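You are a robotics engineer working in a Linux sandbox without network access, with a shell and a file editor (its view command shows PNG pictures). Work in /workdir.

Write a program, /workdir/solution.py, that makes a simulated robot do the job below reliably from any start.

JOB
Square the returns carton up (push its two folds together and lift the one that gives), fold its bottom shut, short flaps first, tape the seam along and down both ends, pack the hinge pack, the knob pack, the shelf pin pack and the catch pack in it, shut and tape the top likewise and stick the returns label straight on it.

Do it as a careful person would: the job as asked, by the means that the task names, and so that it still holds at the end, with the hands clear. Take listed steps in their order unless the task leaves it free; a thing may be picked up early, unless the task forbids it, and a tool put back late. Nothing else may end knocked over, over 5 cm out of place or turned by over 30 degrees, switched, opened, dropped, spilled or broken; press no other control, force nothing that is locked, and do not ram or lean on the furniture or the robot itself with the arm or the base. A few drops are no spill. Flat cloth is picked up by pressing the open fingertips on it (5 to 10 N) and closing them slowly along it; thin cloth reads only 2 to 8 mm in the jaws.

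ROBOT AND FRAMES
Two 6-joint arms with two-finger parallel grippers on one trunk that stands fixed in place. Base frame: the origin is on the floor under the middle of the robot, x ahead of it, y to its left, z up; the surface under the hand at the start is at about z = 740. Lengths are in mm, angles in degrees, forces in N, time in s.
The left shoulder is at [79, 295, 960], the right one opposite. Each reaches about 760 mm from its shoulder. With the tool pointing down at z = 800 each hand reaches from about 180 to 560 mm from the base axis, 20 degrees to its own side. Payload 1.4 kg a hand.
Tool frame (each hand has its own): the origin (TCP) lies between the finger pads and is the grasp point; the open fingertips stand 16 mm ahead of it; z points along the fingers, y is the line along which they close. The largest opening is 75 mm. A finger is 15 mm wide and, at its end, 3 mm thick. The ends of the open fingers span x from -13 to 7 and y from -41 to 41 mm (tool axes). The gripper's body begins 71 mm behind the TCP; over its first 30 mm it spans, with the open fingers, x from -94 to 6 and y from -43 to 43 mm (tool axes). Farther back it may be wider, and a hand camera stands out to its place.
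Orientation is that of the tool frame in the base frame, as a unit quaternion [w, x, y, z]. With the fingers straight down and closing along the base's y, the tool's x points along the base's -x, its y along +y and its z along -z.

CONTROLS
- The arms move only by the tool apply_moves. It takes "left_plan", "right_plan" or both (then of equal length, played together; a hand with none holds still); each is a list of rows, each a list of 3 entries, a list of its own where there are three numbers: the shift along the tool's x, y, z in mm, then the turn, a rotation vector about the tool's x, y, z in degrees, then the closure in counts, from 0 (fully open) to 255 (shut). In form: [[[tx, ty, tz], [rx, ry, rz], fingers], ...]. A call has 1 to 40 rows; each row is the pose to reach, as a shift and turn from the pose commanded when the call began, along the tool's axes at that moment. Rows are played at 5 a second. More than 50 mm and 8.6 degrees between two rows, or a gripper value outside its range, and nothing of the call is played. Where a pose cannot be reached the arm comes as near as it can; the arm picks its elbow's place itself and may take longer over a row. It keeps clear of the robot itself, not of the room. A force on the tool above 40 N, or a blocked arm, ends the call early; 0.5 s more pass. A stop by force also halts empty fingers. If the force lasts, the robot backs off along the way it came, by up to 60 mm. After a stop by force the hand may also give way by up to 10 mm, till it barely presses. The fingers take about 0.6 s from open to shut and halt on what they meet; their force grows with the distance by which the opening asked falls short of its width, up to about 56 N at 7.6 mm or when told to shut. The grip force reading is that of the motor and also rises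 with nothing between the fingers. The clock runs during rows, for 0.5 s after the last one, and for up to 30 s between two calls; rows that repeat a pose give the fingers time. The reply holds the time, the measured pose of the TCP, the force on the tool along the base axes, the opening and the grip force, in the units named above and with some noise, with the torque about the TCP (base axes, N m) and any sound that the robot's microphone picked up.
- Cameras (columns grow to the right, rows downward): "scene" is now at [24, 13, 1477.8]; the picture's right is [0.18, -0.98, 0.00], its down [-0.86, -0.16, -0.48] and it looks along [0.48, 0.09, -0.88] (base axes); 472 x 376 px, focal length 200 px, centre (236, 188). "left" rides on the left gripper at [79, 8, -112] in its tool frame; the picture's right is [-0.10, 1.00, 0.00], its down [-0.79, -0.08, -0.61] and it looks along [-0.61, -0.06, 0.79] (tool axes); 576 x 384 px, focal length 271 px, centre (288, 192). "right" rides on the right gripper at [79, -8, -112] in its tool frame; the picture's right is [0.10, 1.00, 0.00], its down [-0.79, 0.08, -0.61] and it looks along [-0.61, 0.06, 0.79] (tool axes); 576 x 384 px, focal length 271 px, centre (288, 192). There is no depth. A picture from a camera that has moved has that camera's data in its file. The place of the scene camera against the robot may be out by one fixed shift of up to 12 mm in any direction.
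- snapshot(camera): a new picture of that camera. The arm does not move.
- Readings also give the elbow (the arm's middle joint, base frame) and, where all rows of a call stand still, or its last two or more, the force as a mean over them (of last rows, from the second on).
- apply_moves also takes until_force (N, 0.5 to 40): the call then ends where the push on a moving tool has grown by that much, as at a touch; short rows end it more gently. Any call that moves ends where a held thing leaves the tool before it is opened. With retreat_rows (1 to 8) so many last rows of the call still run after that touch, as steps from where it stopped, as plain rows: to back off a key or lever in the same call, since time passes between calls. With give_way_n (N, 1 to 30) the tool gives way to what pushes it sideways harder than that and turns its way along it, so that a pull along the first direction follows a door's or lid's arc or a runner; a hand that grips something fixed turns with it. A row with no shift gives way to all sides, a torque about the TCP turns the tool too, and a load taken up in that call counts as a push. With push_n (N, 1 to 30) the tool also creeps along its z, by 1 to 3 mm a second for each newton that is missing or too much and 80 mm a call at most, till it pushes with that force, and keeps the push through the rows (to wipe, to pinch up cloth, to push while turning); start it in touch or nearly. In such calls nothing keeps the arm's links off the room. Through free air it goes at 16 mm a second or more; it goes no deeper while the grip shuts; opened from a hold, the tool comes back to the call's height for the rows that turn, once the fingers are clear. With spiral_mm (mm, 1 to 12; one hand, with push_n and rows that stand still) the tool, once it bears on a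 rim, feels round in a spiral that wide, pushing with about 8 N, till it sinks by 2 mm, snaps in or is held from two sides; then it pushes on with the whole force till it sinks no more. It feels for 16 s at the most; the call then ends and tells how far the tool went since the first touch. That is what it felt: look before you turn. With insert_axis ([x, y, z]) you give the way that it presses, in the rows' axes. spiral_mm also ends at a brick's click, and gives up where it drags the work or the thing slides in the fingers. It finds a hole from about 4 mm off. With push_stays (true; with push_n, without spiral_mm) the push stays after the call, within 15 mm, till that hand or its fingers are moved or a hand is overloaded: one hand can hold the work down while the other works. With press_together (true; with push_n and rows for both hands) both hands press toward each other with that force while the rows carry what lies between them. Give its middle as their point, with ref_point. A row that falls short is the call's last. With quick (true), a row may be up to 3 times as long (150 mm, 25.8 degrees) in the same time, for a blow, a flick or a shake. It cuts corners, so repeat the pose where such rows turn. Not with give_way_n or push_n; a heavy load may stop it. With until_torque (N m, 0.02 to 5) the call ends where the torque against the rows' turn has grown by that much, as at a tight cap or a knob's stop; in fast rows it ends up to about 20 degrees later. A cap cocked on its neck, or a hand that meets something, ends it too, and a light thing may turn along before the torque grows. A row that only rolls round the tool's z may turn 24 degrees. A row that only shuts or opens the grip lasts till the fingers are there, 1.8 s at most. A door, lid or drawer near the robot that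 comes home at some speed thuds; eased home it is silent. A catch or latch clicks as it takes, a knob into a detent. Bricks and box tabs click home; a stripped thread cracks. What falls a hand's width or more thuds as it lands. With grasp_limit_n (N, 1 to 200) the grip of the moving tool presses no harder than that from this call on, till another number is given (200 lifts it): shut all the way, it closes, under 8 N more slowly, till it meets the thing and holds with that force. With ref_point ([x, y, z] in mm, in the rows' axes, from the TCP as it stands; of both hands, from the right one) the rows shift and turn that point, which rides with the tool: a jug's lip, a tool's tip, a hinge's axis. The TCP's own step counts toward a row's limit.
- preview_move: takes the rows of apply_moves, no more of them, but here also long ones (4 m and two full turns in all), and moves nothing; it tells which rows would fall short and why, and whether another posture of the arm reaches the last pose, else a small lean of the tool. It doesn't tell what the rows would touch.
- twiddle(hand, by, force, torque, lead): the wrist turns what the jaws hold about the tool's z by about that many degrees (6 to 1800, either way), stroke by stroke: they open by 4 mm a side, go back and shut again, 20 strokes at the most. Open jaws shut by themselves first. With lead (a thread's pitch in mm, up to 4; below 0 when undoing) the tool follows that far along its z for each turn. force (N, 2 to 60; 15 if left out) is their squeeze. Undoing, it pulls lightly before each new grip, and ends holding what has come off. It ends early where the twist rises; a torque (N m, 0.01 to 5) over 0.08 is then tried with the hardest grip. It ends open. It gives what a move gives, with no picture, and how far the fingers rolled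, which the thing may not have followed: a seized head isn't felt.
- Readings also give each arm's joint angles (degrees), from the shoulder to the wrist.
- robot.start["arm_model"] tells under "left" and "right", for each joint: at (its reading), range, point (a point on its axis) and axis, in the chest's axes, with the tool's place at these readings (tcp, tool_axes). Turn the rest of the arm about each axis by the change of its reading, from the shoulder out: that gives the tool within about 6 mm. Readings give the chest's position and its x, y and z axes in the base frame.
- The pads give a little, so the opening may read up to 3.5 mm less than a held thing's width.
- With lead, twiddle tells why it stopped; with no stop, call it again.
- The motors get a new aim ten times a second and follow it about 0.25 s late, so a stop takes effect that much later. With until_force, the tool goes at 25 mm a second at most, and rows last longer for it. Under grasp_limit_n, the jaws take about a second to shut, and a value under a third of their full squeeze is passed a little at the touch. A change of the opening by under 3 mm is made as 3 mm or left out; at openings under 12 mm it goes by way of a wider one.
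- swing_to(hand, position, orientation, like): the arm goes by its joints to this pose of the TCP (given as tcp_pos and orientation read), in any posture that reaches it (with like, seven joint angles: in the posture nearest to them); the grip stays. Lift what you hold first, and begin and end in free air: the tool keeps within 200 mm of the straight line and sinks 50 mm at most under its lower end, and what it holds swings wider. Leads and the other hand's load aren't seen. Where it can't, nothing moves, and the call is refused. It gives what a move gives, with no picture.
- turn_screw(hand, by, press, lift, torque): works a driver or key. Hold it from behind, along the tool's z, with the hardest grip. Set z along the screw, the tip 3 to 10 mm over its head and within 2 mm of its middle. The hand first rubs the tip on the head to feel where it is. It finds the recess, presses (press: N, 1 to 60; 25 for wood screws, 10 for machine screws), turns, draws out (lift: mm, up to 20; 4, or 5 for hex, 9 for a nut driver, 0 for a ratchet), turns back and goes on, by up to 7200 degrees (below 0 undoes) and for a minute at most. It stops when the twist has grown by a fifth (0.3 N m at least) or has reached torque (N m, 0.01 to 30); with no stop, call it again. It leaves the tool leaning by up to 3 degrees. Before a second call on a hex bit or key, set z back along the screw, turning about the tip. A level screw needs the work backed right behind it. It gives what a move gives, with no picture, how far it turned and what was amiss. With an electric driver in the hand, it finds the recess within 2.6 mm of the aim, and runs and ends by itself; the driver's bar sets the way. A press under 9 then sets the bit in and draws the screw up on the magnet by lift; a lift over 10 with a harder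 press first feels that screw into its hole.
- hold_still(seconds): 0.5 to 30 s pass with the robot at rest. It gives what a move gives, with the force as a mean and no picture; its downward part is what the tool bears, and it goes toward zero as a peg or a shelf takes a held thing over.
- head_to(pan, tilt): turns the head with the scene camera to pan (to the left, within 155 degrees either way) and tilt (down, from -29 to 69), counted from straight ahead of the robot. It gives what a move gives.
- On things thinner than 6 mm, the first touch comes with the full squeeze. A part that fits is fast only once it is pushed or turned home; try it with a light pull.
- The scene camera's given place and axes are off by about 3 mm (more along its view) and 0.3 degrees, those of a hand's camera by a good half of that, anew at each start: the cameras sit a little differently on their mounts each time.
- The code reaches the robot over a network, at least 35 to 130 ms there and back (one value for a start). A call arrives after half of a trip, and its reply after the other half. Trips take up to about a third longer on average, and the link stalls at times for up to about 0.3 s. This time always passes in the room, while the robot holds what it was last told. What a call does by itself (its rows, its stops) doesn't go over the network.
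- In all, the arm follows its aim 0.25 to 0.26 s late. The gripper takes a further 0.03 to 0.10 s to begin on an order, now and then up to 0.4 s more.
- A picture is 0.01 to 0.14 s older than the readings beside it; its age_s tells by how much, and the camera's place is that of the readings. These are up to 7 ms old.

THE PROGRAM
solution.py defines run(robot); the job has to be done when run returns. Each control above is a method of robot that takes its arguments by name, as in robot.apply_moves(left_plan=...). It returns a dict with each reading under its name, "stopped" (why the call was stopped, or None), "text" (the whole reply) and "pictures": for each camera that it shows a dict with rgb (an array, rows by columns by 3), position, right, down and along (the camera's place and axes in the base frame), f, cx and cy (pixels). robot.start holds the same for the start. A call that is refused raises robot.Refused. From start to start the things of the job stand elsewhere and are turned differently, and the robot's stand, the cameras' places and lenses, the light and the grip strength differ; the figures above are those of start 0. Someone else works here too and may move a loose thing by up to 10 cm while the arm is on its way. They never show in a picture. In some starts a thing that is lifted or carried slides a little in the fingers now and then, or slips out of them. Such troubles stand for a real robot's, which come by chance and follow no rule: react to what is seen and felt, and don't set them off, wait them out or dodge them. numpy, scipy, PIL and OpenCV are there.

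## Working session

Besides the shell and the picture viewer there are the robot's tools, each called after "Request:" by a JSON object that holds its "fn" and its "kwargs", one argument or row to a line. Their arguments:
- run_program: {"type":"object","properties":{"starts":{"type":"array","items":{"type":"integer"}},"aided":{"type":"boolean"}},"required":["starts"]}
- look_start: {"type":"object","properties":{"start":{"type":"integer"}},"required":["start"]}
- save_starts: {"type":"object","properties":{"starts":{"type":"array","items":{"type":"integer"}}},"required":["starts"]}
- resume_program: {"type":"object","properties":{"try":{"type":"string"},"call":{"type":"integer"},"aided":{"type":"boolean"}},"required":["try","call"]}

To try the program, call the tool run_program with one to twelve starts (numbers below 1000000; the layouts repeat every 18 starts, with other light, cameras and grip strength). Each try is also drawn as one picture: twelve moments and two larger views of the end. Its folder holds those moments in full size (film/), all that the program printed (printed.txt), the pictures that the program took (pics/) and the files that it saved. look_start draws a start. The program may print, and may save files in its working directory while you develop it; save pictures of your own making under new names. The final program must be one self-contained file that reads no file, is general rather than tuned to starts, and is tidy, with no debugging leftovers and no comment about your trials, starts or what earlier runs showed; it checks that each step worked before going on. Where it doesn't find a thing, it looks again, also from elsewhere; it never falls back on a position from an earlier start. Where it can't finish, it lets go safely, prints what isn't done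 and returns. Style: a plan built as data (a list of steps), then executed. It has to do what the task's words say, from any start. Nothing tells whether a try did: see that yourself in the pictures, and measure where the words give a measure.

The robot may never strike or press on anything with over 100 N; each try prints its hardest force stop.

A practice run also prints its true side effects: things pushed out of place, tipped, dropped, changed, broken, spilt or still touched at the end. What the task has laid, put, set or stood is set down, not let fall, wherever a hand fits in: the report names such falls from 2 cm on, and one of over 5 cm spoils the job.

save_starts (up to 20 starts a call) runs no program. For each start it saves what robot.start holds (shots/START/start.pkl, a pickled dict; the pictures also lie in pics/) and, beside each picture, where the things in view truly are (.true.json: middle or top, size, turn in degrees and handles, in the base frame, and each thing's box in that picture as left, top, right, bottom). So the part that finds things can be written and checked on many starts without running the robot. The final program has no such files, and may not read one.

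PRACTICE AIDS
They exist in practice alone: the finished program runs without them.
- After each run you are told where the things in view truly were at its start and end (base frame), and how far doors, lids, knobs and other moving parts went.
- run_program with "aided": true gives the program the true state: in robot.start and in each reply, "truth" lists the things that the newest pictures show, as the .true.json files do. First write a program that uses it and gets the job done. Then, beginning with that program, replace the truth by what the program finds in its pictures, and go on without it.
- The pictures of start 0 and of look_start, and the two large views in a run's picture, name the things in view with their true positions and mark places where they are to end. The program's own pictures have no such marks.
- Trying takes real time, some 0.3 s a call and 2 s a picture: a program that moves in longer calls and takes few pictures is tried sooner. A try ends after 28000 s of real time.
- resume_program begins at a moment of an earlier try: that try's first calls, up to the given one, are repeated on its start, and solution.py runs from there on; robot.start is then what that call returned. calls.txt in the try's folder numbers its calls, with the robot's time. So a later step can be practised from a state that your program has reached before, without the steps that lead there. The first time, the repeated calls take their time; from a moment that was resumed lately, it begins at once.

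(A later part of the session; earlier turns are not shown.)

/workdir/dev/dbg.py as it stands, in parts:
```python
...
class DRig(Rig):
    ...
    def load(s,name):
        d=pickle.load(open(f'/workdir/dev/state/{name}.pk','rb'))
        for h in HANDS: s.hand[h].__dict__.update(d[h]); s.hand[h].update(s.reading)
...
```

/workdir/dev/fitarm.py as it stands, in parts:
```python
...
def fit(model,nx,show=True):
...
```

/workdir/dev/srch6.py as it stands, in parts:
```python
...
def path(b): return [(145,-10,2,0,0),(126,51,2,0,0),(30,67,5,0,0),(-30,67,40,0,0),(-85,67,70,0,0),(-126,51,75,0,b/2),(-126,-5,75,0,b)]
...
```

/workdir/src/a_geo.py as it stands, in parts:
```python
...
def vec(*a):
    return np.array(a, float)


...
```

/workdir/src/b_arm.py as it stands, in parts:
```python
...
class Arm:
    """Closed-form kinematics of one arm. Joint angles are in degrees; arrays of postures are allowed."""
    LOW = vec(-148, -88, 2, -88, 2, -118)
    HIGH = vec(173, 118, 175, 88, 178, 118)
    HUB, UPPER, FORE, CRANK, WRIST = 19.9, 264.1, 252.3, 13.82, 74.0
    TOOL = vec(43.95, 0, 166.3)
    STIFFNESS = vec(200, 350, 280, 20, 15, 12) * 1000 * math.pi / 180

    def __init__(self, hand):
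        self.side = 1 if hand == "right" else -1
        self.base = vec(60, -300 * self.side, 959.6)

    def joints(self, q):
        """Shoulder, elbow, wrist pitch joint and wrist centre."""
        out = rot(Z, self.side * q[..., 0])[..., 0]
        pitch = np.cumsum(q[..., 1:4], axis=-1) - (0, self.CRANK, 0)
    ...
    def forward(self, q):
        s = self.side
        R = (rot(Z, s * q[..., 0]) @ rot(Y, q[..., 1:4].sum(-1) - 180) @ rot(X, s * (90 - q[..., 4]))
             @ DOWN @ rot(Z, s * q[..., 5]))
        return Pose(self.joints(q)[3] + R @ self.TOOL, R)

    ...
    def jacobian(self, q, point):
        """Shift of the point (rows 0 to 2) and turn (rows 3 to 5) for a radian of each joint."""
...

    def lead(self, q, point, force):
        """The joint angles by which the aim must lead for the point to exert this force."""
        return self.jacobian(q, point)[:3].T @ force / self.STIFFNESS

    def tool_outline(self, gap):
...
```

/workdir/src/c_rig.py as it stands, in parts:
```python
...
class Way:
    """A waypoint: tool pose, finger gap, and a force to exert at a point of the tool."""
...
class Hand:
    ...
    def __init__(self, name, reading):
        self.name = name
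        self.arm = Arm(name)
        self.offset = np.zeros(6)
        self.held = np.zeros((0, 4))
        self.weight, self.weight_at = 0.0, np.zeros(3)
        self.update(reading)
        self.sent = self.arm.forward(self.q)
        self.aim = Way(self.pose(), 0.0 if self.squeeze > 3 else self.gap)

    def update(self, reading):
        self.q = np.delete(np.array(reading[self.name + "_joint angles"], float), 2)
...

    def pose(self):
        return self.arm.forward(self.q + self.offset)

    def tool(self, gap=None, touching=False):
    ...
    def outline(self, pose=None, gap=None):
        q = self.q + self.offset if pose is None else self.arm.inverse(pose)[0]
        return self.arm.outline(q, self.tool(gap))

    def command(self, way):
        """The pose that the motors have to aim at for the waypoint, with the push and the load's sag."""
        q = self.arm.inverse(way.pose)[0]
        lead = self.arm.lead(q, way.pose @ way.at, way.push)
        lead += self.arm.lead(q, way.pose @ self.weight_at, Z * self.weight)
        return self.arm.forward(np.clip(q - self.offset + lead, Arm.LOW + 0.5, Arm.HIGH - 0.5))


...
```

```bash
cd /workdir; cat dev/ba1.py dev/ba2.py dev/design.py; ls sv/0/; python3 -c "
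import pickle
t=pickle.load(open('sv/0/truth.pk','rb'))
print(t)
p=pickle.load(open('sv/0/left0.pkl','rb'))
print({k:(v if k!='rgb' else v.shape) for k,v in p.items()})
"
```

```text
import sys,glob,pickle,cv2,numpy as np
from lib1 import *
from scipy.optimize import least_squares
from scipy.sparse import lil_matrix
D=sys.argv[1]
fs=sorted(glob.glob(D+'/left*.pkl')+glob.glob(D+'/right*.pkl'))
Ps=[pickle.load(open(f,'rb')) for f in fs]
def cam(P):
    U,_,Vt=np.linalg.svd(np.column_stack([P['right'],P['down'],P['along']])); return np.array(P['position'],float),U@Vt
masks={}
for h in('left','right'):
    st=np.array([P['rgb'].max(2) for P in Ps if P['cam']==h])
    m=(np.percentile(st,70,axis=0)<115).astype(np.uint8); m[:130]=0
    masks[h]=cv2.dilate(m,np.ones((11,11)))==0
xs,ys=np.meshgrid(np.arange(150,800,1.),np.arange(-750,500,1.),indexing='ij')
G=np.stack([xs,ys,xs*0+740],-1)
sift=cv2.SIFT_create(contrastThreshold=0.012,nfeatures=2500)
F=[]
for P in Ps:
    c,R=cam(P); q=(G-c)@R; z=np.maximum(q[...,2],1)
    u=(P['f']*q[...,0]/z+P['cx']-.5).astype(np.float32); v=(P['f']*q[...,1]/z+P['cy']-.5).astype(np.float32)
    gray=np.log(P['rgb'].astype(np.float32).mean(2)+10)
    o=cv2.remap(gray,u,v,cv2.INTER_CUBIC,borderMode=cv2.BORDER_REPLICATE)
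    m=cv2.remap(masks[P['cam']].astype(np.uint8),u,v,cv2.INTER_NEAREST)*(z>50)*(np.linalg.norm(q,axis=2)<600)
    o=np.clip(128+400*(o-cv2.GaussianBlur(o,(0,0),10)),0,255).astype(np.uint8)
    k=sift.detect(o,cv2.erode(m.astype(np.uint8),np.ones((9,9))))
    seen=set();kk=[]
    for a in k:
        if a.pt in seen or a.size<2.2: continue
        seen.add(a.pt); a.angle=0; kk.append(a)
    k,d=sift.compute(o,kk)
    pt=np.array([a.pt for a in k]); W=np.c_[pt[:,1]+150,pt[:,0]-750,pt[:,0]*0+740]
    q=(W-c)@R; F.append((W,q[:,:2]/q[:,2:],d))
par={}
def find(a):
    while par.setdefault(a,a)!=a: a=par[a]
    return a
bf=cv2.BFMatcher(); tot=0
for i in range(len(Ps)):
    for j in range(i):
        ms=[a[0] for a in bf.knnMatch(F[i][2],F[j][2],k=2) if len(a)==2 and a[0].distance<.8*a[1].distance and np.linalg.norm(F[i][0][a[0].queryIdx]-F[j][0][a[0].trainIdx])<80]
        if len(ms)<12: continue
        a=np.array([x.queryIdx for x in ms]); b=np.array([x.trainIdx for x in ms])
        H,inl=cv2.findHomography(F[i][0][a,:2],F[j][0][b,:2],cv2.RANSAC,1.8)
        if H is None or inl.sum()<12: continue
        inl=inl[:,0]>0
        if np.median(np.linalg.norm(F[i][0][a][inl]-F[j][0][b][inl],axis=1))>55: continue
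        for x,y in zip(a[inl],b[inl]): par[find((i,x))]=find((j,y))
        tot+=1
tr={}
for k in list(par): tr.setdefault(find(k),[]).append(k)
tr=[t for t in tr.values() if len(set(i for i,_ in t))==len(t) and len(t)>=3]
print('pairs',tot,'tracks',len(tr))
ci=np.array([i for t in tr for i,_ in t]); pi=np.array([n for n,t in enumerate(tr) for _ in t]); ob=np.array([F[i][1][k] for t in tr for i,k in t])
print(np.bincount(ci,minlength=len(Ps)))
X0=np.array([np.mean([F[i][0][k] for i,k in t],0) for t in tr])
C0=np.array([cam(P)[0] for P in Ps]); R0=np.array([cam(P)[1] for P in Ps]); n=len(Ps)
pickle.dump((fs,ci,pi,ob,X0),open(D+'/tracks.pk','wb'))
import sys,glob,pickle,cv2,numpy as np
from lib1 import *
import scipy.sparse as sp, scipy.sparse.linalg as sl
D=sys.argv[1]
fs,ci,pi,ob,X0=pickle.load(open(D+'/tracks.pk','rb'))
Ps=[pickle.load(open(f,'rb')) for f in fs]
def cam(P):
    U,_,Vt=np.linalg.svd(np.column_stack([P['right'],P['down'],P['along']])); return np.array(P['position'],float),U@Vt
C0=np.array([cam(P)[0] for P in Ps]); R0=np.array([cam(P)[1] for P in Ps]); n=len(Ps)
C=C0.copy();R=R0.copy();Xp=X0.copy()
for it in range(45):
    d=Xp[pi]-C[ci]; q=np.einsum('ni,nij->nj',d,R[ci]); r=(q[:,:2]/q[:,2:]-ob)*270
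    e=np.linalg.norm(r,axis=1); sc=max(.7,20*.8**it); w=1/np.sqrt(1+(e/sc)**2)/.5
    Jq=np.zeros((len(q),2,3)); Jq[:,0,0]=Jq[:,1,1]=270/q[:,2]; Jq[:,:,2]=-270*q[:,:2]/q[:,2:]**2
    JX=np.einsum('nak,nik->nai',Jq,R[ci]); Jr=np.cross(JX,d[:,None,:])
    vals=np.concatenate([-JX,Jr,JX],2)*w[:,None,None]
    cols=np.concatenate([ci[:,None]*6+np.arange(6),6*n+pi[:,None]*3+np.arange(3)],1)
    A=sp.csr_matrix((vals.ravel(),(np.repeat(np.arange(2*len(q)),9),np.repeat(cols,2,0).ravel())),shape=(2*len(q),6*n+3*len(Xp)))
    dz=Xp[:,2]-740
    wz=(1/(1+(dz/1.)**2)**2/1**2+1e-6) if it>25 else dz*0+1e-5
    pw=np.r_[np.tile([1/10**2]*3+[1/.3**2]*3,n),np.c_[wz*0+1e-6,wz*0+1e-6,wz].ravel()]
    pr=np.r_[np.c_[C-C0,Rot.from_matrix(R@R0.transpose(0,2,1)).as_rotvec()].ravel(),np.c_[dz*0,dz*0,dz].ravel()]
    H=(A.T@A+sp.diags(pw)).tocsr(); gv=-(A.T@(r*w[:,None]).ravel()+pw*pr); m=6*n
    Hp=H[m:,m:].tobsr((3,3)); Hi=sp.bsr_matrix((np.linalg.inv(Hp.data),Hp.indices,Hp.indptr),shape=Hp.shape); B=H[:m,m:]
    s1=np.linalg.solve((H[:m,:m]-B@Hi@B.T).toarray(),gv[:m]-B@(Hi@gv[m:])); s2=Hi@(gv[m:]-B.T@s1)
    sc_=s1.reshape(n,6); C+=sc_[:,:3]; R=Rot.from_rotvec(sc_[:,3:]).as_matrix()@R; Xp+=s2.reshape(-1,3)
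    if it==25:
        rng=np.random.default_rng(0); best=(0,)
        for _ in range(5000):
            a,b,c=Xp[rng.choice(len(Xp),3,replace=False)]; nn=unit(np.cross(b-a,c-a)); nn*=np.sign(nn[2]); k=(np.abs((Xp-a)@nn)<1).sum()
            if k>best[0] and nn[2]>.97: best=(k,nn,a)
        print(best[0],best[1]*57.3); Rg=Rot.align_vectors([Z],[best[1]])[0].as_matrix(); o=C.mean(0)
        Xp=(Xp-o)@Rg.T+o; C=(C-o)@Rg.T+o; R=Rg@R; dz=740-((best[2]-o)@Rg.T+o)[2]; Xp[:,2]+=dz; C[:,2]+=dz
print('med err',np.median(e),np.histogram(Xp[:,2],bins=np.arange(731,760,2))[0])
for i,P in enumerate(Ps):
    h=P['cam']; p=np.array(P['read'][h+'_tcp_pos']); Rt=qmat(P['read'][h+'_orientation'])
    dR=R[i]@R0[i].T; pt=C[i]+dR@(p-C0[i])
    if i%3==0: print(fs[i][-11:-4],(ci==i).sum(),'q',np.array(P['read'][h+'_joint angles'])[IDX].round().astype(int),'dtcp',pt-p,'drot',rvec(dR),'tool',Rt.T@rvec(dR))
    P['tC']=C[i];P['tR']=R[i];P['nobs']=(ci==i).sum();P['name']=fs[i][-11:-4]
pickle.dump(Ps,open(D+'/ba.pk','wb'))
import sys; sys.path.insert(0,'/workdir/src')
from h_steps import *
import pickle
np.set_printoptions(precision=2,suppress=True,linewidth=200)
st=pickle.load(open('/workdir/shots/5/start.pkl','rb'))
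blocks=FIXTURES+[Block(Pose((450,0,780)),(600,1800,76)),Block(Pose((630,-150,873)),(200,700,280)),Block(Pose((400,450,1100)),(1200,100,900))]
rng=np.random.default_rng(1); C={}
G=np.column_stack([grid(range(250,551,30),range(-620,331,30)).T,np.full(11*32,740.)])
hands={h:Hand(h,st) for h in HANDS}
def info(arm,mount,q):
    T=arm.forward(q)@mount; J=arm.jacobian(q,T.p)*np.r_[[np.pi/180]*3,[1]*3][:,None]
    return T,J
for k,(h,hand) in enumerate(hands.items()):
    arm=hand.arm; P=st['pictures'][h]; mount=arm.forward(hand.q).inv()@Pose(P['position'],np.column_stack([P['right'],P['down'],P['along']]))
    n=150000; pos=rng.uniform((200,-600 if k else -150,850),(520,150 if k else 340,1100),(n,3))
    q,room=arm.inverse(Pose(pos,ATTITUDES[rng.integers(len(ATTITUDES),size=n)])); q=np.round(q[room>10])
    T=arm.forward(q)@mount; c=(G[None]-T.p[:,None])@T.R; uv=c[...,:2]/np.maximum(c[...,2:],1)*270.6
    d=norm(c); see=(abs(uv[...,0])<280)&(uv[...,1]>-185)&(uv[...,1]<np.where(abs(uv[...,0])>170,100,-10))&(d<520)&((T.p[:,None,2]-740)/d>.55)
    good=see.sum(1)>75; q,see=q[good][:6000],see[good][:6000]
    other=hands[HANDS[1-k]]; ob=other.arm.outline(vec(0,-30,75,60,90,0),other.tool(75))
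    ok=np.concatenate([clearance(arm.outline(q[i:i+500],hand.tool(75)),blocks,ob)>30 for i in range(0,len(q),500)]); q,see=q[ok],see[ok]; print(h,good.sum(),len(q))
    Is=[]
    for qq,sv in zip(q,see):
        T,J=info(arm,mount,qq); A=np.zeros((6,27)); A[:,12*k:12*k+6]=J; A[:3,12*k+6:12*k+9]=T.R; A[3:,12*k+9:12*k+12]=T.R
        A[0,24]=A[1,25]=1; A[:3,26]=np.cross(Z,T.p-(400,0,0))*np.pi/180; A[5,26]=1
        m=G[sv].mean(0)-T.p; B=np.eye(6); B[:3,3:]=np.cross(np.eye(3),m).T*np.pi/180
        Bi=np.linalg.inv(B); S=Bi@np.diag([.5,.5,.8,.25,.25,.12])**2@Bi.T+J@np.diag([.07,.07,.07,.15,.15,.15])**2@J.T
        Is.append(A.T@np.linalg.solve(S,A))
    pos=rng.uniform((300,-400 if k else -170,750),(500,30 if k else 300,930),(3000,3)); qw,room=arm.inverse(Pose(pos,ATTITUDES[rng.integers(len(ATTITUDES),size=3000)])); qw=qw[(room>8)&(arm.joints(qw)[3][:,2]>800)][:80]
    Wm=np.zeros((27,27))
    for qq in qw:
        J=np.zeros((3,27)); J[:,12*k:12*k+6]=arm.jacobian(qq,arm.forward(qq).p)[:3]*np.pi/180; Wm+=J.T@J/len(qw)
    C[h]=(q,np.array(Is),Wm,see)
H0=np.diag(1/np.r_[np.tile([1.2]*6+[1.5]*3+[.17]*3,2),1e3,1e3,1e3]**2); Wm=C['left'][2]+C['right'][2]
N=int(sys.argv[1]); pick={h:list(rng.integers(len(C[h][0]),size=N)) for h in HANDS}
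need={'left':[(300,250),(500,200),(520,80),(300,50),(400,-100)],'right':[(300,-550),(520,-570),(300,-350),(480,-300),(350,50),(400,-100)]}
for it in range(5):
    for i in range(N):
        for h in HANDS:
            H=H0+sum(C[g][1][j] for g in HANDS for m,j in enumerate(pick[g]) if (g,m)!=(h,i))
            v=np.einsum('nij,ji->n',np.linalg.inv(H+C[h][1]),Wm)
            idx=[norm(G[:,:2]-p).argmin() for p in need[h]]; cnt=C[h][3][[j for m,j in enumerate(pick[h]) if m!=i]][:,idx].sum(0)+C[h][3][:,idx]
            v=v+.5*np.maximum(0,3-cnt).sum(1)
            pick[h][i]=v.argmin()
    print(it,np.sqrt(v.min()/2))
H=np.linalg.inv(H0+sum(C[g][1][j] for g in HANDS for j in pick[g])); print(np.sqrt(np.diag(H))[:24].reshape(2,12),[np.sqrt(np.trace(H@C[h][2])) for h in HANDS])
for h in HANDS:
    q=C[h][0][pick[h]]; home=vec(15,15,85,75,90,0)
    best=min(itertools.permutations(range(N)),key=lambda p:np.abs(np.diff(np.vstack([home,q[list(p)],vec(0,-30,75,60,90,0)]),axis=0)).max(1).sum())
    print(h,[tuple(int(v) for v in q[i]) for i in best]); P=hands[h].arm.forward(q[list(best)]); print(np.c_[P.p,P.R[:,:,2]*100].round())
calls.txt
film
film.png
left0.pkl
left0.png
left1.pkl
left1.png
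left2.pkl
left2.png
left3.pkl
left3.png
left4.pkl
left4.png
left5.pkl
left5.png
left6.pkl
left6.png
log.txt
pics
printed.txt
right0.pkl
right0.png
right1.pkl
right1.png
right2.pkl
right2.png
right3.pkl
right3.png
right4.pkl
right4.png
right5.pkl
right5.png
right6.pkl
right6.png
scene.pkl
scene.png
solution.py
states.pk
truth.pk
{'returns carton': {'name': 'returns carton', 'centre': [394.0, -98.0, 742.0], 'size': [220.0, 106.0, 4.0], 'yaw': -74.0, 'tilt': 0, 'foot_top_z': [740.0, 743.0]}, 'hinge pack': {'name': 'hinge pack', 'centre': [396.0, 376.0, 760.0], 'size': [85.0, 52.0, 40.0], 'yaw': -41.0, 'tilt': 0, 'foot_top_z': [740.0, 780.0]}, 'returns carton inside': {'name': 'returns carton inside', 'top': [349.0, -111.0, 823.0], 'size': [208.0, 148.0], 'yaw': -74.0}, 'knob pack': {'name': 'knob pack', 'centre': [369.0, 116.0, 759.0], 'size': [70.0, 50.0, 38.0], 'yaw': -6.0, 'tilt': 0, 'foot_top_z': [740.0, 778.0]}, 'shelf pin pack': {'name': 'shelf pin pack', 'centre': [284.0, 226.0, 755.0], 'size': [80.0, 45.0, 30.0], 'yaw': -34.0, 'tilt': 0, 'foot_top_z': [740.0, 770.0]}, 'catch pack': {'name': 'catch pack', 'centre': [513.0, 266.0, 757.0], 'size': [65.0, 50.0, 35.0], 'yaw': 178.0, 'tilt': 0, 'foot_top_z': [740.0, 775.0]}, 'returns label': {'name': 'returns label', 'centre': [460.0, 149.0, 815.0], 'size': [76.0, 114.0, 0.0], 'yaw': -90.0, 'tilt': 0, 'foot_top_z': [814.0, 816.0]}, 'label feeder': {'name': 'label feeder', 'centre': [486.0, 149.0, 777.0], 'size': [120.0, 118.0, 75.0], 'yaw': -90.0, 'tilt': 0, 'foot_top_z': [740.0, 815.0]}, 'returns carton left bottom flap': {'name': 'returns carton left bottom flap', 'centre': [300.0, -93.0, 748.0], 'handles': [[276.0, -127.0, 749.0]], 'moves': 'turns', 'axis': [0.27, -0.96, 0.03], 'pivot': [339.0, -82.0, 748.0], 'now': 0.0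, 'shut_open': [90.0, 0.0]}, 'returns carton front bottom flap': {'name': 'returns carton front bottom flap', 'centre': [304.0, -123.0, 742.0], 'handles': [[263.0, -98.0, 742.0]], 'moves': 'turns', 'axis': [-0.27, 0.96, 0.0], 'pivot': [343.0, -112.0, 742.0], 'now': 0.0, 'shut_open': [90.0, 0.0]}, 'returns carton left wall': {'name': 'returns carton left wall', 'centre': [386.0, -69.0, 748.0], 'moves': 'turns', 'axis': [-0.96, -0.27, 0.0], 'pivot': [408.0, -146.0, 749.0], 'now': 2.0, 'shut_open': [90.0, 0.0]}, 'returns carton left top flap': {'name': 'returns carton left top flap', 'centre': [472.0, -44.0, 748.0], 'handles': [[503.0, -35.0, 748.0]], 'moves': 'turns', 'axis': [-0.27, 0.96, -0.03], 'pivot': [433.0, -55.0, 748.0], 'now': 0.0, 'shut_open': [90.0, 0.0]}, 'returns carton back bottom flap': {'name': 'returns carton back bottom flap', 'centre': [348.0, -277.0, 751.0], 'handles': [[327.0, -320.0, 751.0]], 'moves': 'turns', 'axis': [0.27, -0.96, 0.0], 'pivot': [387.0, -266.0, 751.0], 'now': 0.0, 'shut_open': [90.0, 0.0]}, 'returns carton front top flap': {'name': 'returns carton front top flap', 'centre': [484.0, -72.0, 742.0], 'handles': [[516.0, -63.0, 742.0]], 'moves': 'turns', 'axis': [0.27, -0.96, 0.0], 'pivot': [445.0, -83.0, 742.0], 'now': 0.0, 'shut_open': [90.0, 0.0]}, 'returns carton back wall': {'name': 'returns carton back wall', 'centre': [438.0, -251.0, 751.0], 'moves': 'turns', 'axis': [-0.96, -0.27, 0.0], 'pivot': [468.0, -357.0, 749.0], 'now': 178.0, 'shut_open': [90.0, 0.0]}, 'returns carton back top flap': {'name': 'returns carton back top flap', 'centre': [528.0, -226.0, 751.0], 'handles': [[559.0, -217.0, 751.0]], 'moves': 'turns', 'axis': [-0.27, 0.96, 0.0], 'pivot': [489.0, -237.0, 751.0], 'now': 0.0, 'shut_open': [90.0, 0.0]}, 'carton leaflet':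 {'name': 'carton leaflet', 'centre': [742.0, -80.0, 873.0], 'size': [420.0, 193.0, 265.0], 'yaw': -87.0, 'tilt': 0, 'foot_top_z': [740.0, 1005.0]}, 'red tape gun': {'name': 'red tape gun', 'centre': [438.0, -511.0, 769.0], 'size': [307.0, 125.0, 58.0], 'yaw': 21.0, 'tilt': 0, 'foot_top_z': [740.0, 798.0], 'handles': [[357.0, -560.0, 769.0]]}, 'returns carton right bottom flap': {'name': 'returns carton right bottom flap', 'centre': [360.0, -305.0, 745.0], 'handles': [[322.0, -289.0, 744.0]], 'moves': 'turns', 'axis': [-0.27, 0.96, -0.03], 'pivot': [399.0, -294.0, 745.0], 'now': -0.0, 'shut_open': [90.0, 0.0]}, 'returns carton right wall': {'name': 'returns carton right wall', 'centre': [447.0, -281.0, 745.0], 'moves': 'turns', 'axis': [-0.96, -0.27, 0.0], 'pivot': [424.0, -203.0, 743.0], 'now': 2.0, 'shut_open': [90.0, 0.0]}}
{'position': array([163.3,  67.8, 980.5]), 'right': array([0.2179, 0.7593, 0.6132]), 'down': array([ 0.5078, -0.6248,  0.5932]), 'along': array([ 0.8335,  0.1821, -0.5217]), 'f': 270.6, 'cx': 288.0, 'cy': 192.0, 'age_s': 0.021, 'rgb': (384, 576, 3), 'truth': {'returns carton': {'name': 'returns carton', 'centre': [394.0, -98.0, 742.0], 'size': [220.0, 106.0, 4.0], 'yaw': -74.0, 'tilt': 0, 'foot_top_z': [740.0, 743.0]}, 'hinge pack': {'name': 'hinge pack', 'centre': [396.0, 376.0, 760.0], 'size': [85.0, 52.0, 40.0], 'yaw': -41.0, 'tilt': 0, 'foot_top_z': [740.0, 780.0]}, 'returns carton inside': {'name': 'returns carton inside', 'top': [349.0, -111.0, 823.0], 'size': [208.0, 148.0], 'yaw': -74.0}, 'knob pack': {'name': 'knob pack', 'centre': [369.0, 116.0, 759.0], 'size': [70.0, 50.0, 38.0], 'yaw': -6.0, 'tilt': 0, 'foot_top_z': [740.0, 778.0]}, 'shelf pin pack': {'name': 'shelf pin pack', 'centre': [284.0, 226.0, 755.0], 'size': [80.0, 45.0, 30.0],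 'yaw': -34.0, 'tilt': 0, 'foot_top_z': [740.0, 770.0]}, 'catch pack': {'name': 'catch pack', 'centre': [513.0, 266.0, 757.0], 'size': [65.0, 50.0, 35.0], 'yaw': 178.0, 'tilt': 0, 'foot_top_z': [740.0, 775.0]}, 'returns label': {'name': 'returns label', 'centre': [460.0, 149.0, 815.0], 'size': [76.0, 114.0, 0.0], 'yaw': -90.0, 'tilt': 0, 'foot_top_z': [814.0, 816.0]}, 'returns carton left bottom flap': {'name': 'returns carton left bottom flap', 'centre': [300.0, -93.0, 748.0], 'handles': [[276.0, -127.0, 749.0]], 'moves': 'turns', 'axis': [0.27, -0.96, 0.03], 'pivot': [339.0, -82.0, 748.0], 'now': 0.0, 'shut_open': [90.0, 0.0]}, 'returns carton left wall': {'name': 'returns carton left wall', 'centre': [386.0, -69.0, 748.0], 'moves': 'turns', 'axis': [-0.96, -0.27, 0.0], 'pivot': [408.0, -146.0, 749.0], 'now': 2.0, 'shut_open': [90.0, 0.0]}, 'label feeder': {'name': 'label feeder', 'centre': [486.0, 149.0, 777.0], 'size': [120.0, 118.0, 75.0], 'yaw': -90.0, 'tilt': 0, 'foot_top_z': [740.0, 815.0]}, 'returns carton front bottom flap': {'name': 'returns carton front bottom flap', 'centre': [304.0, -123.0, 742.0], 'handles': [[263.0, -98.0, 742.0]], 'moves': 'turns', 'axis': [-0.27, 0.96, 0.0], 'pivot': [343.0, -112.0, 742.0], 'now': 0.0, 'shut_open': [90.0, 0.0]}, 'returns carton left top flap': {'name': 'returns carton left top flap', 'centre': [472.0, -44.0, 748.0], 'handles': [[503.0, -35.0, 748.0]], 'moves': 'turns', 'axis': [-0.27, 0.96, -0.03], 'pivot': [433.0, -55.0, 748.0], 'now': 0.0, 'shut_open': [90.0, 0.0]}, 'returns carton front top flap': {'name': 'returns carton front top flap', 'centre': [484.0, -72.0, 742.0], 'handles': [[516.0, -63.0, 742.0]], 'moves': 'turns', 'axis': [0.27, -0.96, 0.0], 'pivot': [445.0, -83.0, 742.0], 'now': 0.0, 'shut_open': [90.0, 0.0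]}, 'returns carton back bottom flap': {'name': 'returns carton back bottom flap', 'centre': [348.0, -277.0, 751.0], 'handles': [[327.0, -320.0, 751.0]], 'moves': 'turns', 'axis': [0.27, -0.96, 0.0], 'pivot': [387.0, -266.0, 751.0], 'now': 0.0, 'shut_open': [90.0, 0.0]}, 'returns carton back wall': {'name': 'returns carton back wall', 'centre': [438.0, -251.0, 751.0], 'moves': 'turns', 'axis': [-0.96, -0.27, 0.0], 'pivot': [468.0, -357.0, 749.0], 'now': 178.0, 'shut_open': [90.0, 0.0]}, 'returns carton back top flap': {'name': 'returns carton back top flap', 'centre': [528.0, -226.0, 751.0], 'handles': [[559.0, -217.0, 751.0]], 'moves': 'turns', 'axis': [-0.27, 0.96, 0.0], 'pivot': [489.0, -237.0, 751.0], 'now': 0.0, 'shut_open': [90.0, 0.0]}}, 'cam': 'left', 'q': {'left': array([ 56.9,  28.7,  93.2,  76.1, 125.3,  48.6]), 'right': array([  1.1, -30.3,  75.4,  60.7,  90.9,   0.8])}, 'gap': {'left': 75.0, 'right': 75.0}}
```

```bash
cd /workdir; cat dev/m.py dev/two.py dev/f.py; python3 - <<'E'
import cv2,numpy as np
n=5
ims=[cv2.imread(f'sv/{n}/{h}{k}.png') for h in ('left','right') for k in range(7)]
s=cv2.imread(f'sv/{n}/scene.png'); ims.append(cv2.resize(s,(576,384)))
M=np.vstack([np.hstack(ims[i:i+3]) for i in range(0,15,3)])
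cv2.imwrite('v/a.png',M)
cv2.imwrite('v/b.png',cv2.resize(s,None,fx=3,fy=3,interpolation=cv2.INTER_CUBIC))
E
```

```text
#!/usr/bin/env python3
# montage: m.py out cols scale files...
import sys,cv2,numpy as np
out,cols,sc=sys.argv[1],int(sys.argv[2]),float(sys.argv[3])
ims=[]
for f in sys.argv[4:]:
    im=cv2.imread(f)
    im=cv2.resize(im,None,fx=sc,fy=sc,interpolation=cv2.INTER_CUBIC if sc>1 else cv2.INTER_AREA)
    cv2.putText(im,f.split('/')[-1][:-4],(3,14),0,0.45,(0,255,255),1)
    ims.append(im)
H=max(i.shape[0] for i in ims);W=max(i.shape[1] for i in ims)
ims=[cv2.copyMakeBorder(i,0,H-i.shape[0],0,W-i.shape[1],0) for i in ims]
while len(ims)%cols: ims.append(np.zeros_like(ims[0]))
cv2.imwrite(out,np.vstack([np.hstack(ims[i:i+cols]) for i in range(0,len(ims),cols)]))
import cv2,numpy as np,sys,glob
d=sorted(glob.glob('/workdir/runs/*'))[-1]; s=float(sys.argv[1]); ims=[]
for n in sys.argv[2:]:
    a=cv2.imread(f'{d}/{n}.png'); k=384*s/a.shape[0]; ims.append(cv2.resize(a,None,fx=k,fy=k,interpolation=cv2.INTER_CUBIC if k>1 else cv2.INTER_AREA))
rows=[np.hstack(ims[i:i+3]) for i in range(0,len(ims),3)]; w=max(r.shape[1] for r in rows)
cv2.imwrite('/workdir/v/b.png',np.vstack([np.pad(r,((0,0),(0,w-r.shape[1]),(0,0))) for r in rows]))
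#!/usr/bin/env python3
# crop montage of the newest run's pictures: f.py kind cols scale [index...]   kind: film | scene | left | right
import sys,glob,cv2,numpy as np
d=sorted(glob.glob('/workdir/runs/*'))[-1]; kind,cols,sc=sys.argv[1],int(sys.argv[2]),float(sys.argv[3])
fs=sorted(glob.glob(d+'/film/*.png' if kind=='film' else d+f'/pics/*_{kind}.png' if kind in('scene','left','right') else d+f'/{kind}*.png'))
if sys.argv[4:]: fs=[fs[int(i)] for i in sys.argv[4:]]
ims=[]
for f in fs:
    im=cv2.imread(f); h,w=im.shape[:2]
    if kind=='film': im=im[int(h*.2):int(h*.75),int(w*.33):int(w*.85)]
    if kind=='scene': im=im[int(h*.2):int(h*.75),int(w*.3):int(w*.9)]
    im=cv2.resize(im,None,fx=sc,fy=sc,interpolation=cv2.INTER_CUBIC if sc>1 else cv2.INTER_AREA)
    cv2.putText(im,f.split('/')[-1][:-4],(3,14),0,0.45,(0,255,255),1); ims.append(im)
H=max(i.shape[0] for i in ims);W=max(i.shape[1] for i in ims)
ims=[cv2.copyMakeBorder(i,0,H-i.shape[0],0,W-i.shape[1],0) for i in ims]
while len(ims)%cols: ims.append(np.zeros_like(ims[0]))
cv2.imwrite('/workdir/v/a.png',np.vstack([np.hstack(ims[i:i+cols]) for i in range(0,len(ims),cols)]))
```

View /workdir/v/a.png

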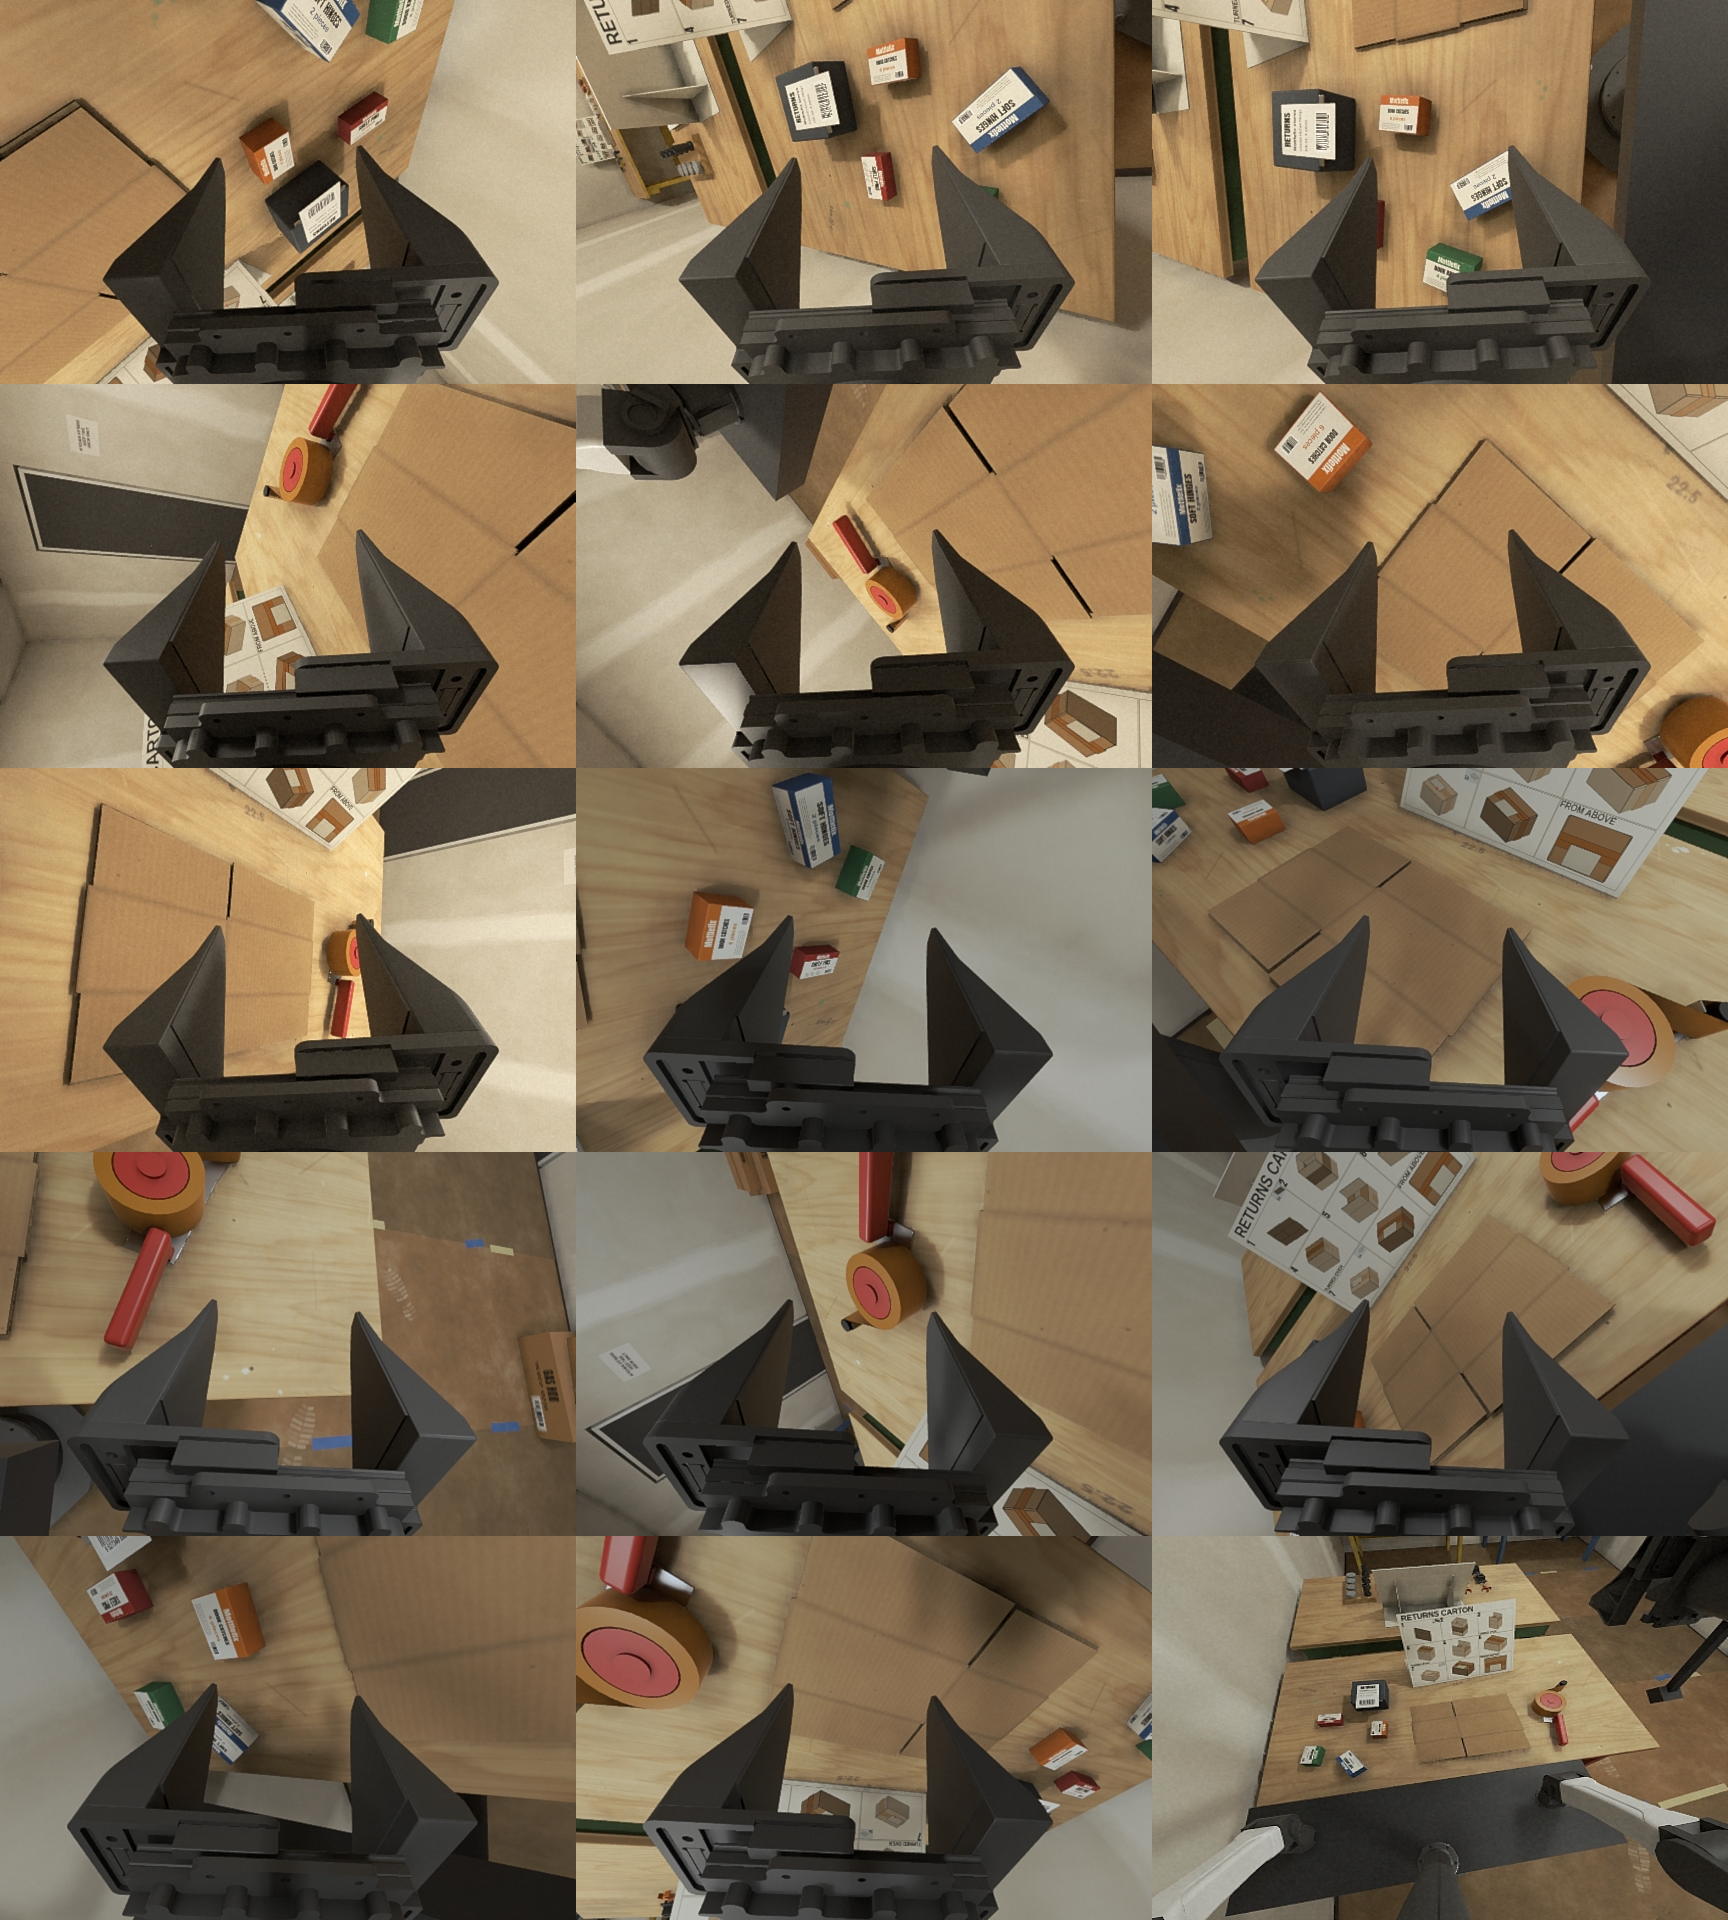

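View /workdir/v/b.png

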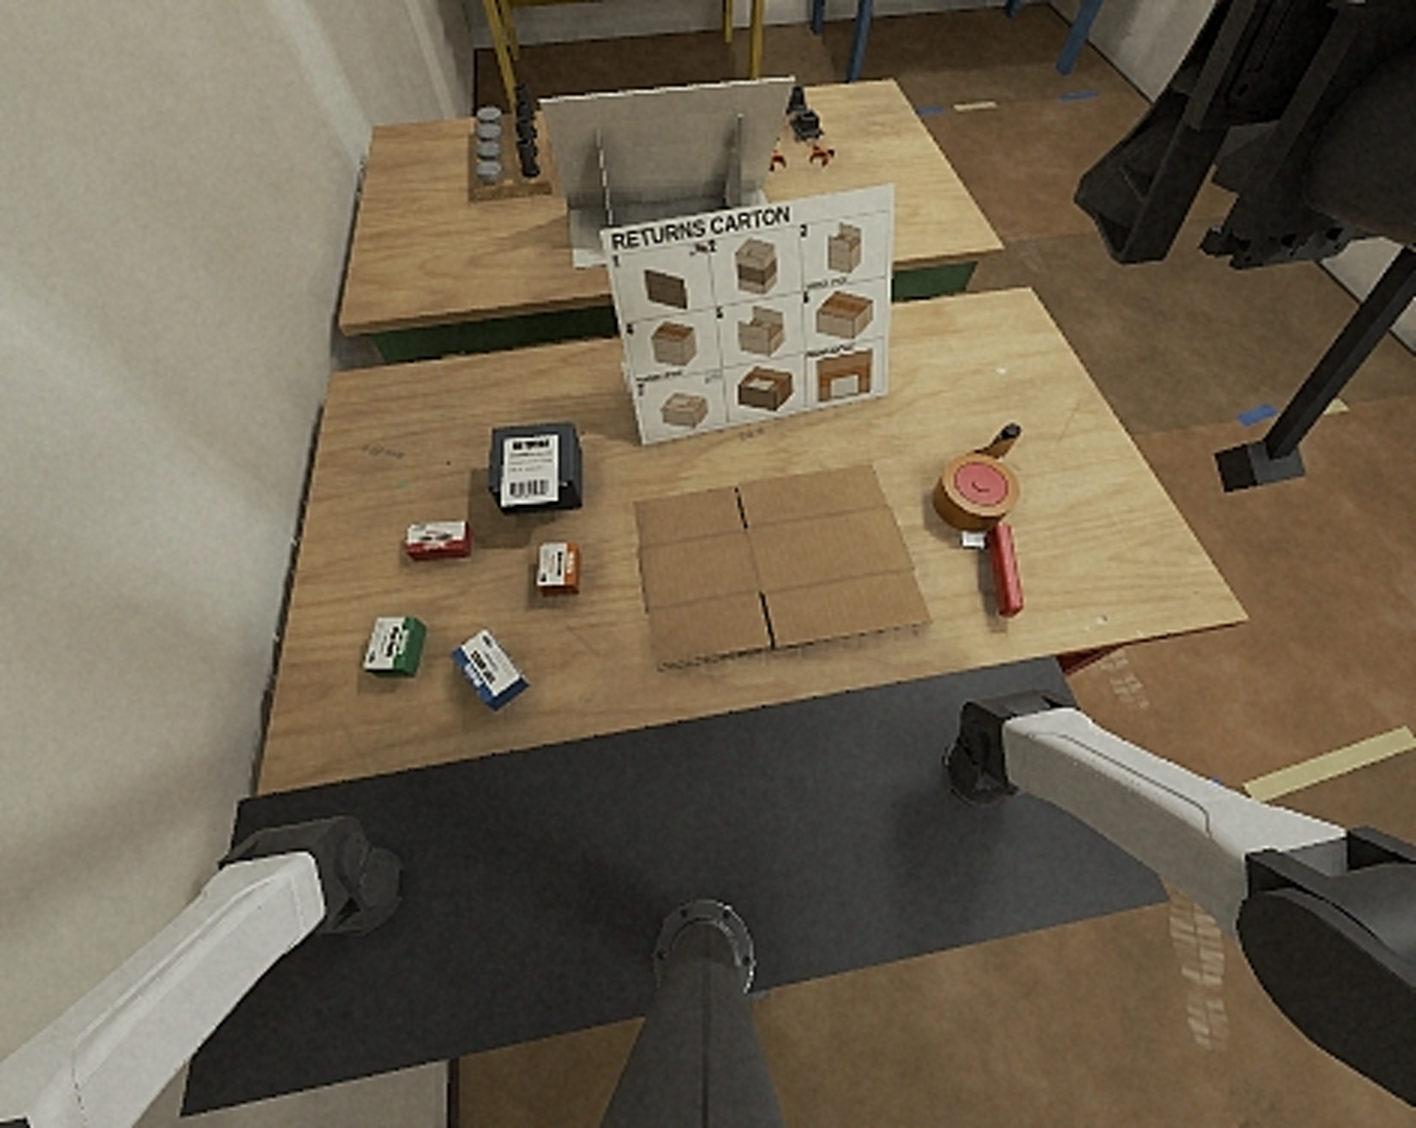

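```bash
cd /workdir; python3 - <<'E'
import re
s=open('src/b_arm.py').read()
s=s.replace('''    STIFFNESS = vec(200, 350, 280, 20, 15, 12) * 1000 * math.pi / 180
''','''    # Degrees for each N m: how far the motors give, and how far the links bend beyond the motors' readings.
    GIVE, FLEX = vec(0.29, 0.16, 0.2, 2.9, 3.8, 4.8), vec(0.05, 0.09, 0.05, 0.45, 0.77, 0.5)
''')
s=s.replace('''    def lead(self, q, point, force):
        """The joint angles by which the aim must lead for the point to exert this force."""
        return self.jacobian(q, point)[:3].T @ force / self.STIFFNESS
''','''    def torque(self, q, point, force):
        return self.jacobian(q, point)[:3].T @ force / 1000

    def sag(self, q):
        """How far the links bend under their own weight."""
        _, elbow, wrist, centre = self.joints(q)
        weights = ((12, elbow, 2), (9, wrist, 3), (4, centre, 4), (9, self.forward(q) @ (-37, 0, -111), 6))
        return self.FLEX * sum(self.torque(q, at, -weight * Z) * (np.arange(6) < k) for weight, at, k in weights)
''')
open('src/b_arm.py','w').write(s)
s=open('src/c_rig.py').read()
s=s.replace('''        self.offset = np.zeros(6)
''','''        self.offset = vec(0, -1, 0, 0, 0, 0)
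''')
s=s.replace('''        self.sent = self.arm.forward(self.q)
        self.aim = Way(self.pose(), 0.0 if self.squeeze > 3 else self.gap)
''','''        self.sent = self.arm.forward(self.q)
        self.aim = Way(self.sent, self.gap)
        self.aim.pose = self.pose()
''')
s=s.replace('''    def pose(self):
        return self.arm.forward(self.q + self.offset)
''','''    def load(self, q, way):
        """The joint torques that it takes to carry the held thing and to push as the waypoint says."""
        return (self.arm.torque(q, way.pose @ way.at, way.push)
                + self.arm.torque(q, way.pose @ self.weight_at, Z * self.weight))

    def posture(self):
        """The links' true angles."""
        q = self.q + self.offset
        return q + self.arm.sag(q) - Arm.FLEX * self.load(q, self.aim)

    def pose(self):
        return self.arm.forward(self.posture())
''')
s=s.replace("q = self.q + self.offset if pose is None else","q = self.posture() if pose is None else")
s=s.replace('''        lead = self.arm.lead(q, way.pose @ way.at, way.push)
        lead += self.arm.lead(q, way.pose @ self.weight_at, Z * self.weight)
        return self.arm.forward(np.clip(q - self.offset + lead, Arm.LOW + 0.5, Arm.HIGH - 0.5))
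''','''        aim = q - self.offset - self.arm.sag(q) + (Arm.GIVE + Arm.FLEX) * self.load(q, way)
        return self.arm.forward(np.clip(aim, Arm.LOW + 0.5, Arm.HIGH - 0.5))
''')
open('src/c_rig.py','w').write(s)
E
cat > /tmp/t.py <<'E'
import sys; sys.path.insert(0,'/workdir/src'); sys.path.insert(0,'/workdir/dev')
from fitarm import *
for s in sets:
    s['sag']=np.array([s['arm'].sag(q) for q in s['q']]); print(s['sag'].mean(0),s['sag'].std(0))
fit(lambda s,k,x:s['sag'],0)
fit(lambda s,k,x:s['sag']*(1+x),6)
E
python3 /tmp/t.py
```

```text
[ 0.    0.71  0.27  0.24 -0.03  0.  ] [0.   0.26 0.05 0.29 0.17 0.02]
[ 0.    0.59  0.26  0.2  -0.05 -0.  ] [0.   0.23 0.04 0.3  0.19 0.02]
[ 0.    0.73  0.27  0.25 -0.02 -0.  ] [0.   0.24 0.04 0.3  0.18 0.02]
[ 0.    0.6   0.27  0.24 -0.06  0.  ] [0.   0.24 0.04 0.3  0.19 0.02]
rms [array([0.84, 1.13, 1.34]), array([1.01, 1.04, 1.16]), array([2.  , 2.33, 2.68]), array([3.71, 4.4 , 5.37])]
[[-0.34 -1.36  0.91 -1.08 -0.74  0.63 -4.4  -0.82 10.18]
 [ 0.6  -0.78 -0.12 -0.09  0.9  -1.05  0.22 -1.46 11.81]
 [-0.   -1.3   0.48 -0.8  -0.66 -0.64 -2.99  0.8  20.18]
 [-0.38 -0.03 -1.05  1.29 -1.06 -0.22  4.61 -0.24 21.33]]
[]
rms [array([0.84, 1.13, 1.36]), array([1.01, 1.03, 1.13]), array([1.99, 2.32, 2.69]), array([3.71, 4.4 , 5.37])]
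[[-0.34 -1.34  0.9  -1.09 -0.73  0.66 -4.37 -0.8  10.19]
 [ 0.6  -0.77 -0.12 -0.09  0.9  -1.1   0.24 -1.41 11.83]
 [-0.   -1.28  0.48 -0.8  -0.66 -0.59 -2.97  0.84 20.2 ]
 [-0.38 -0.02 -1.05  1.28 -1.05 -0.14  4.64 -0.29 21.35]]
[-0.   -0.03  0.01  0.    0.01  5.17]
```

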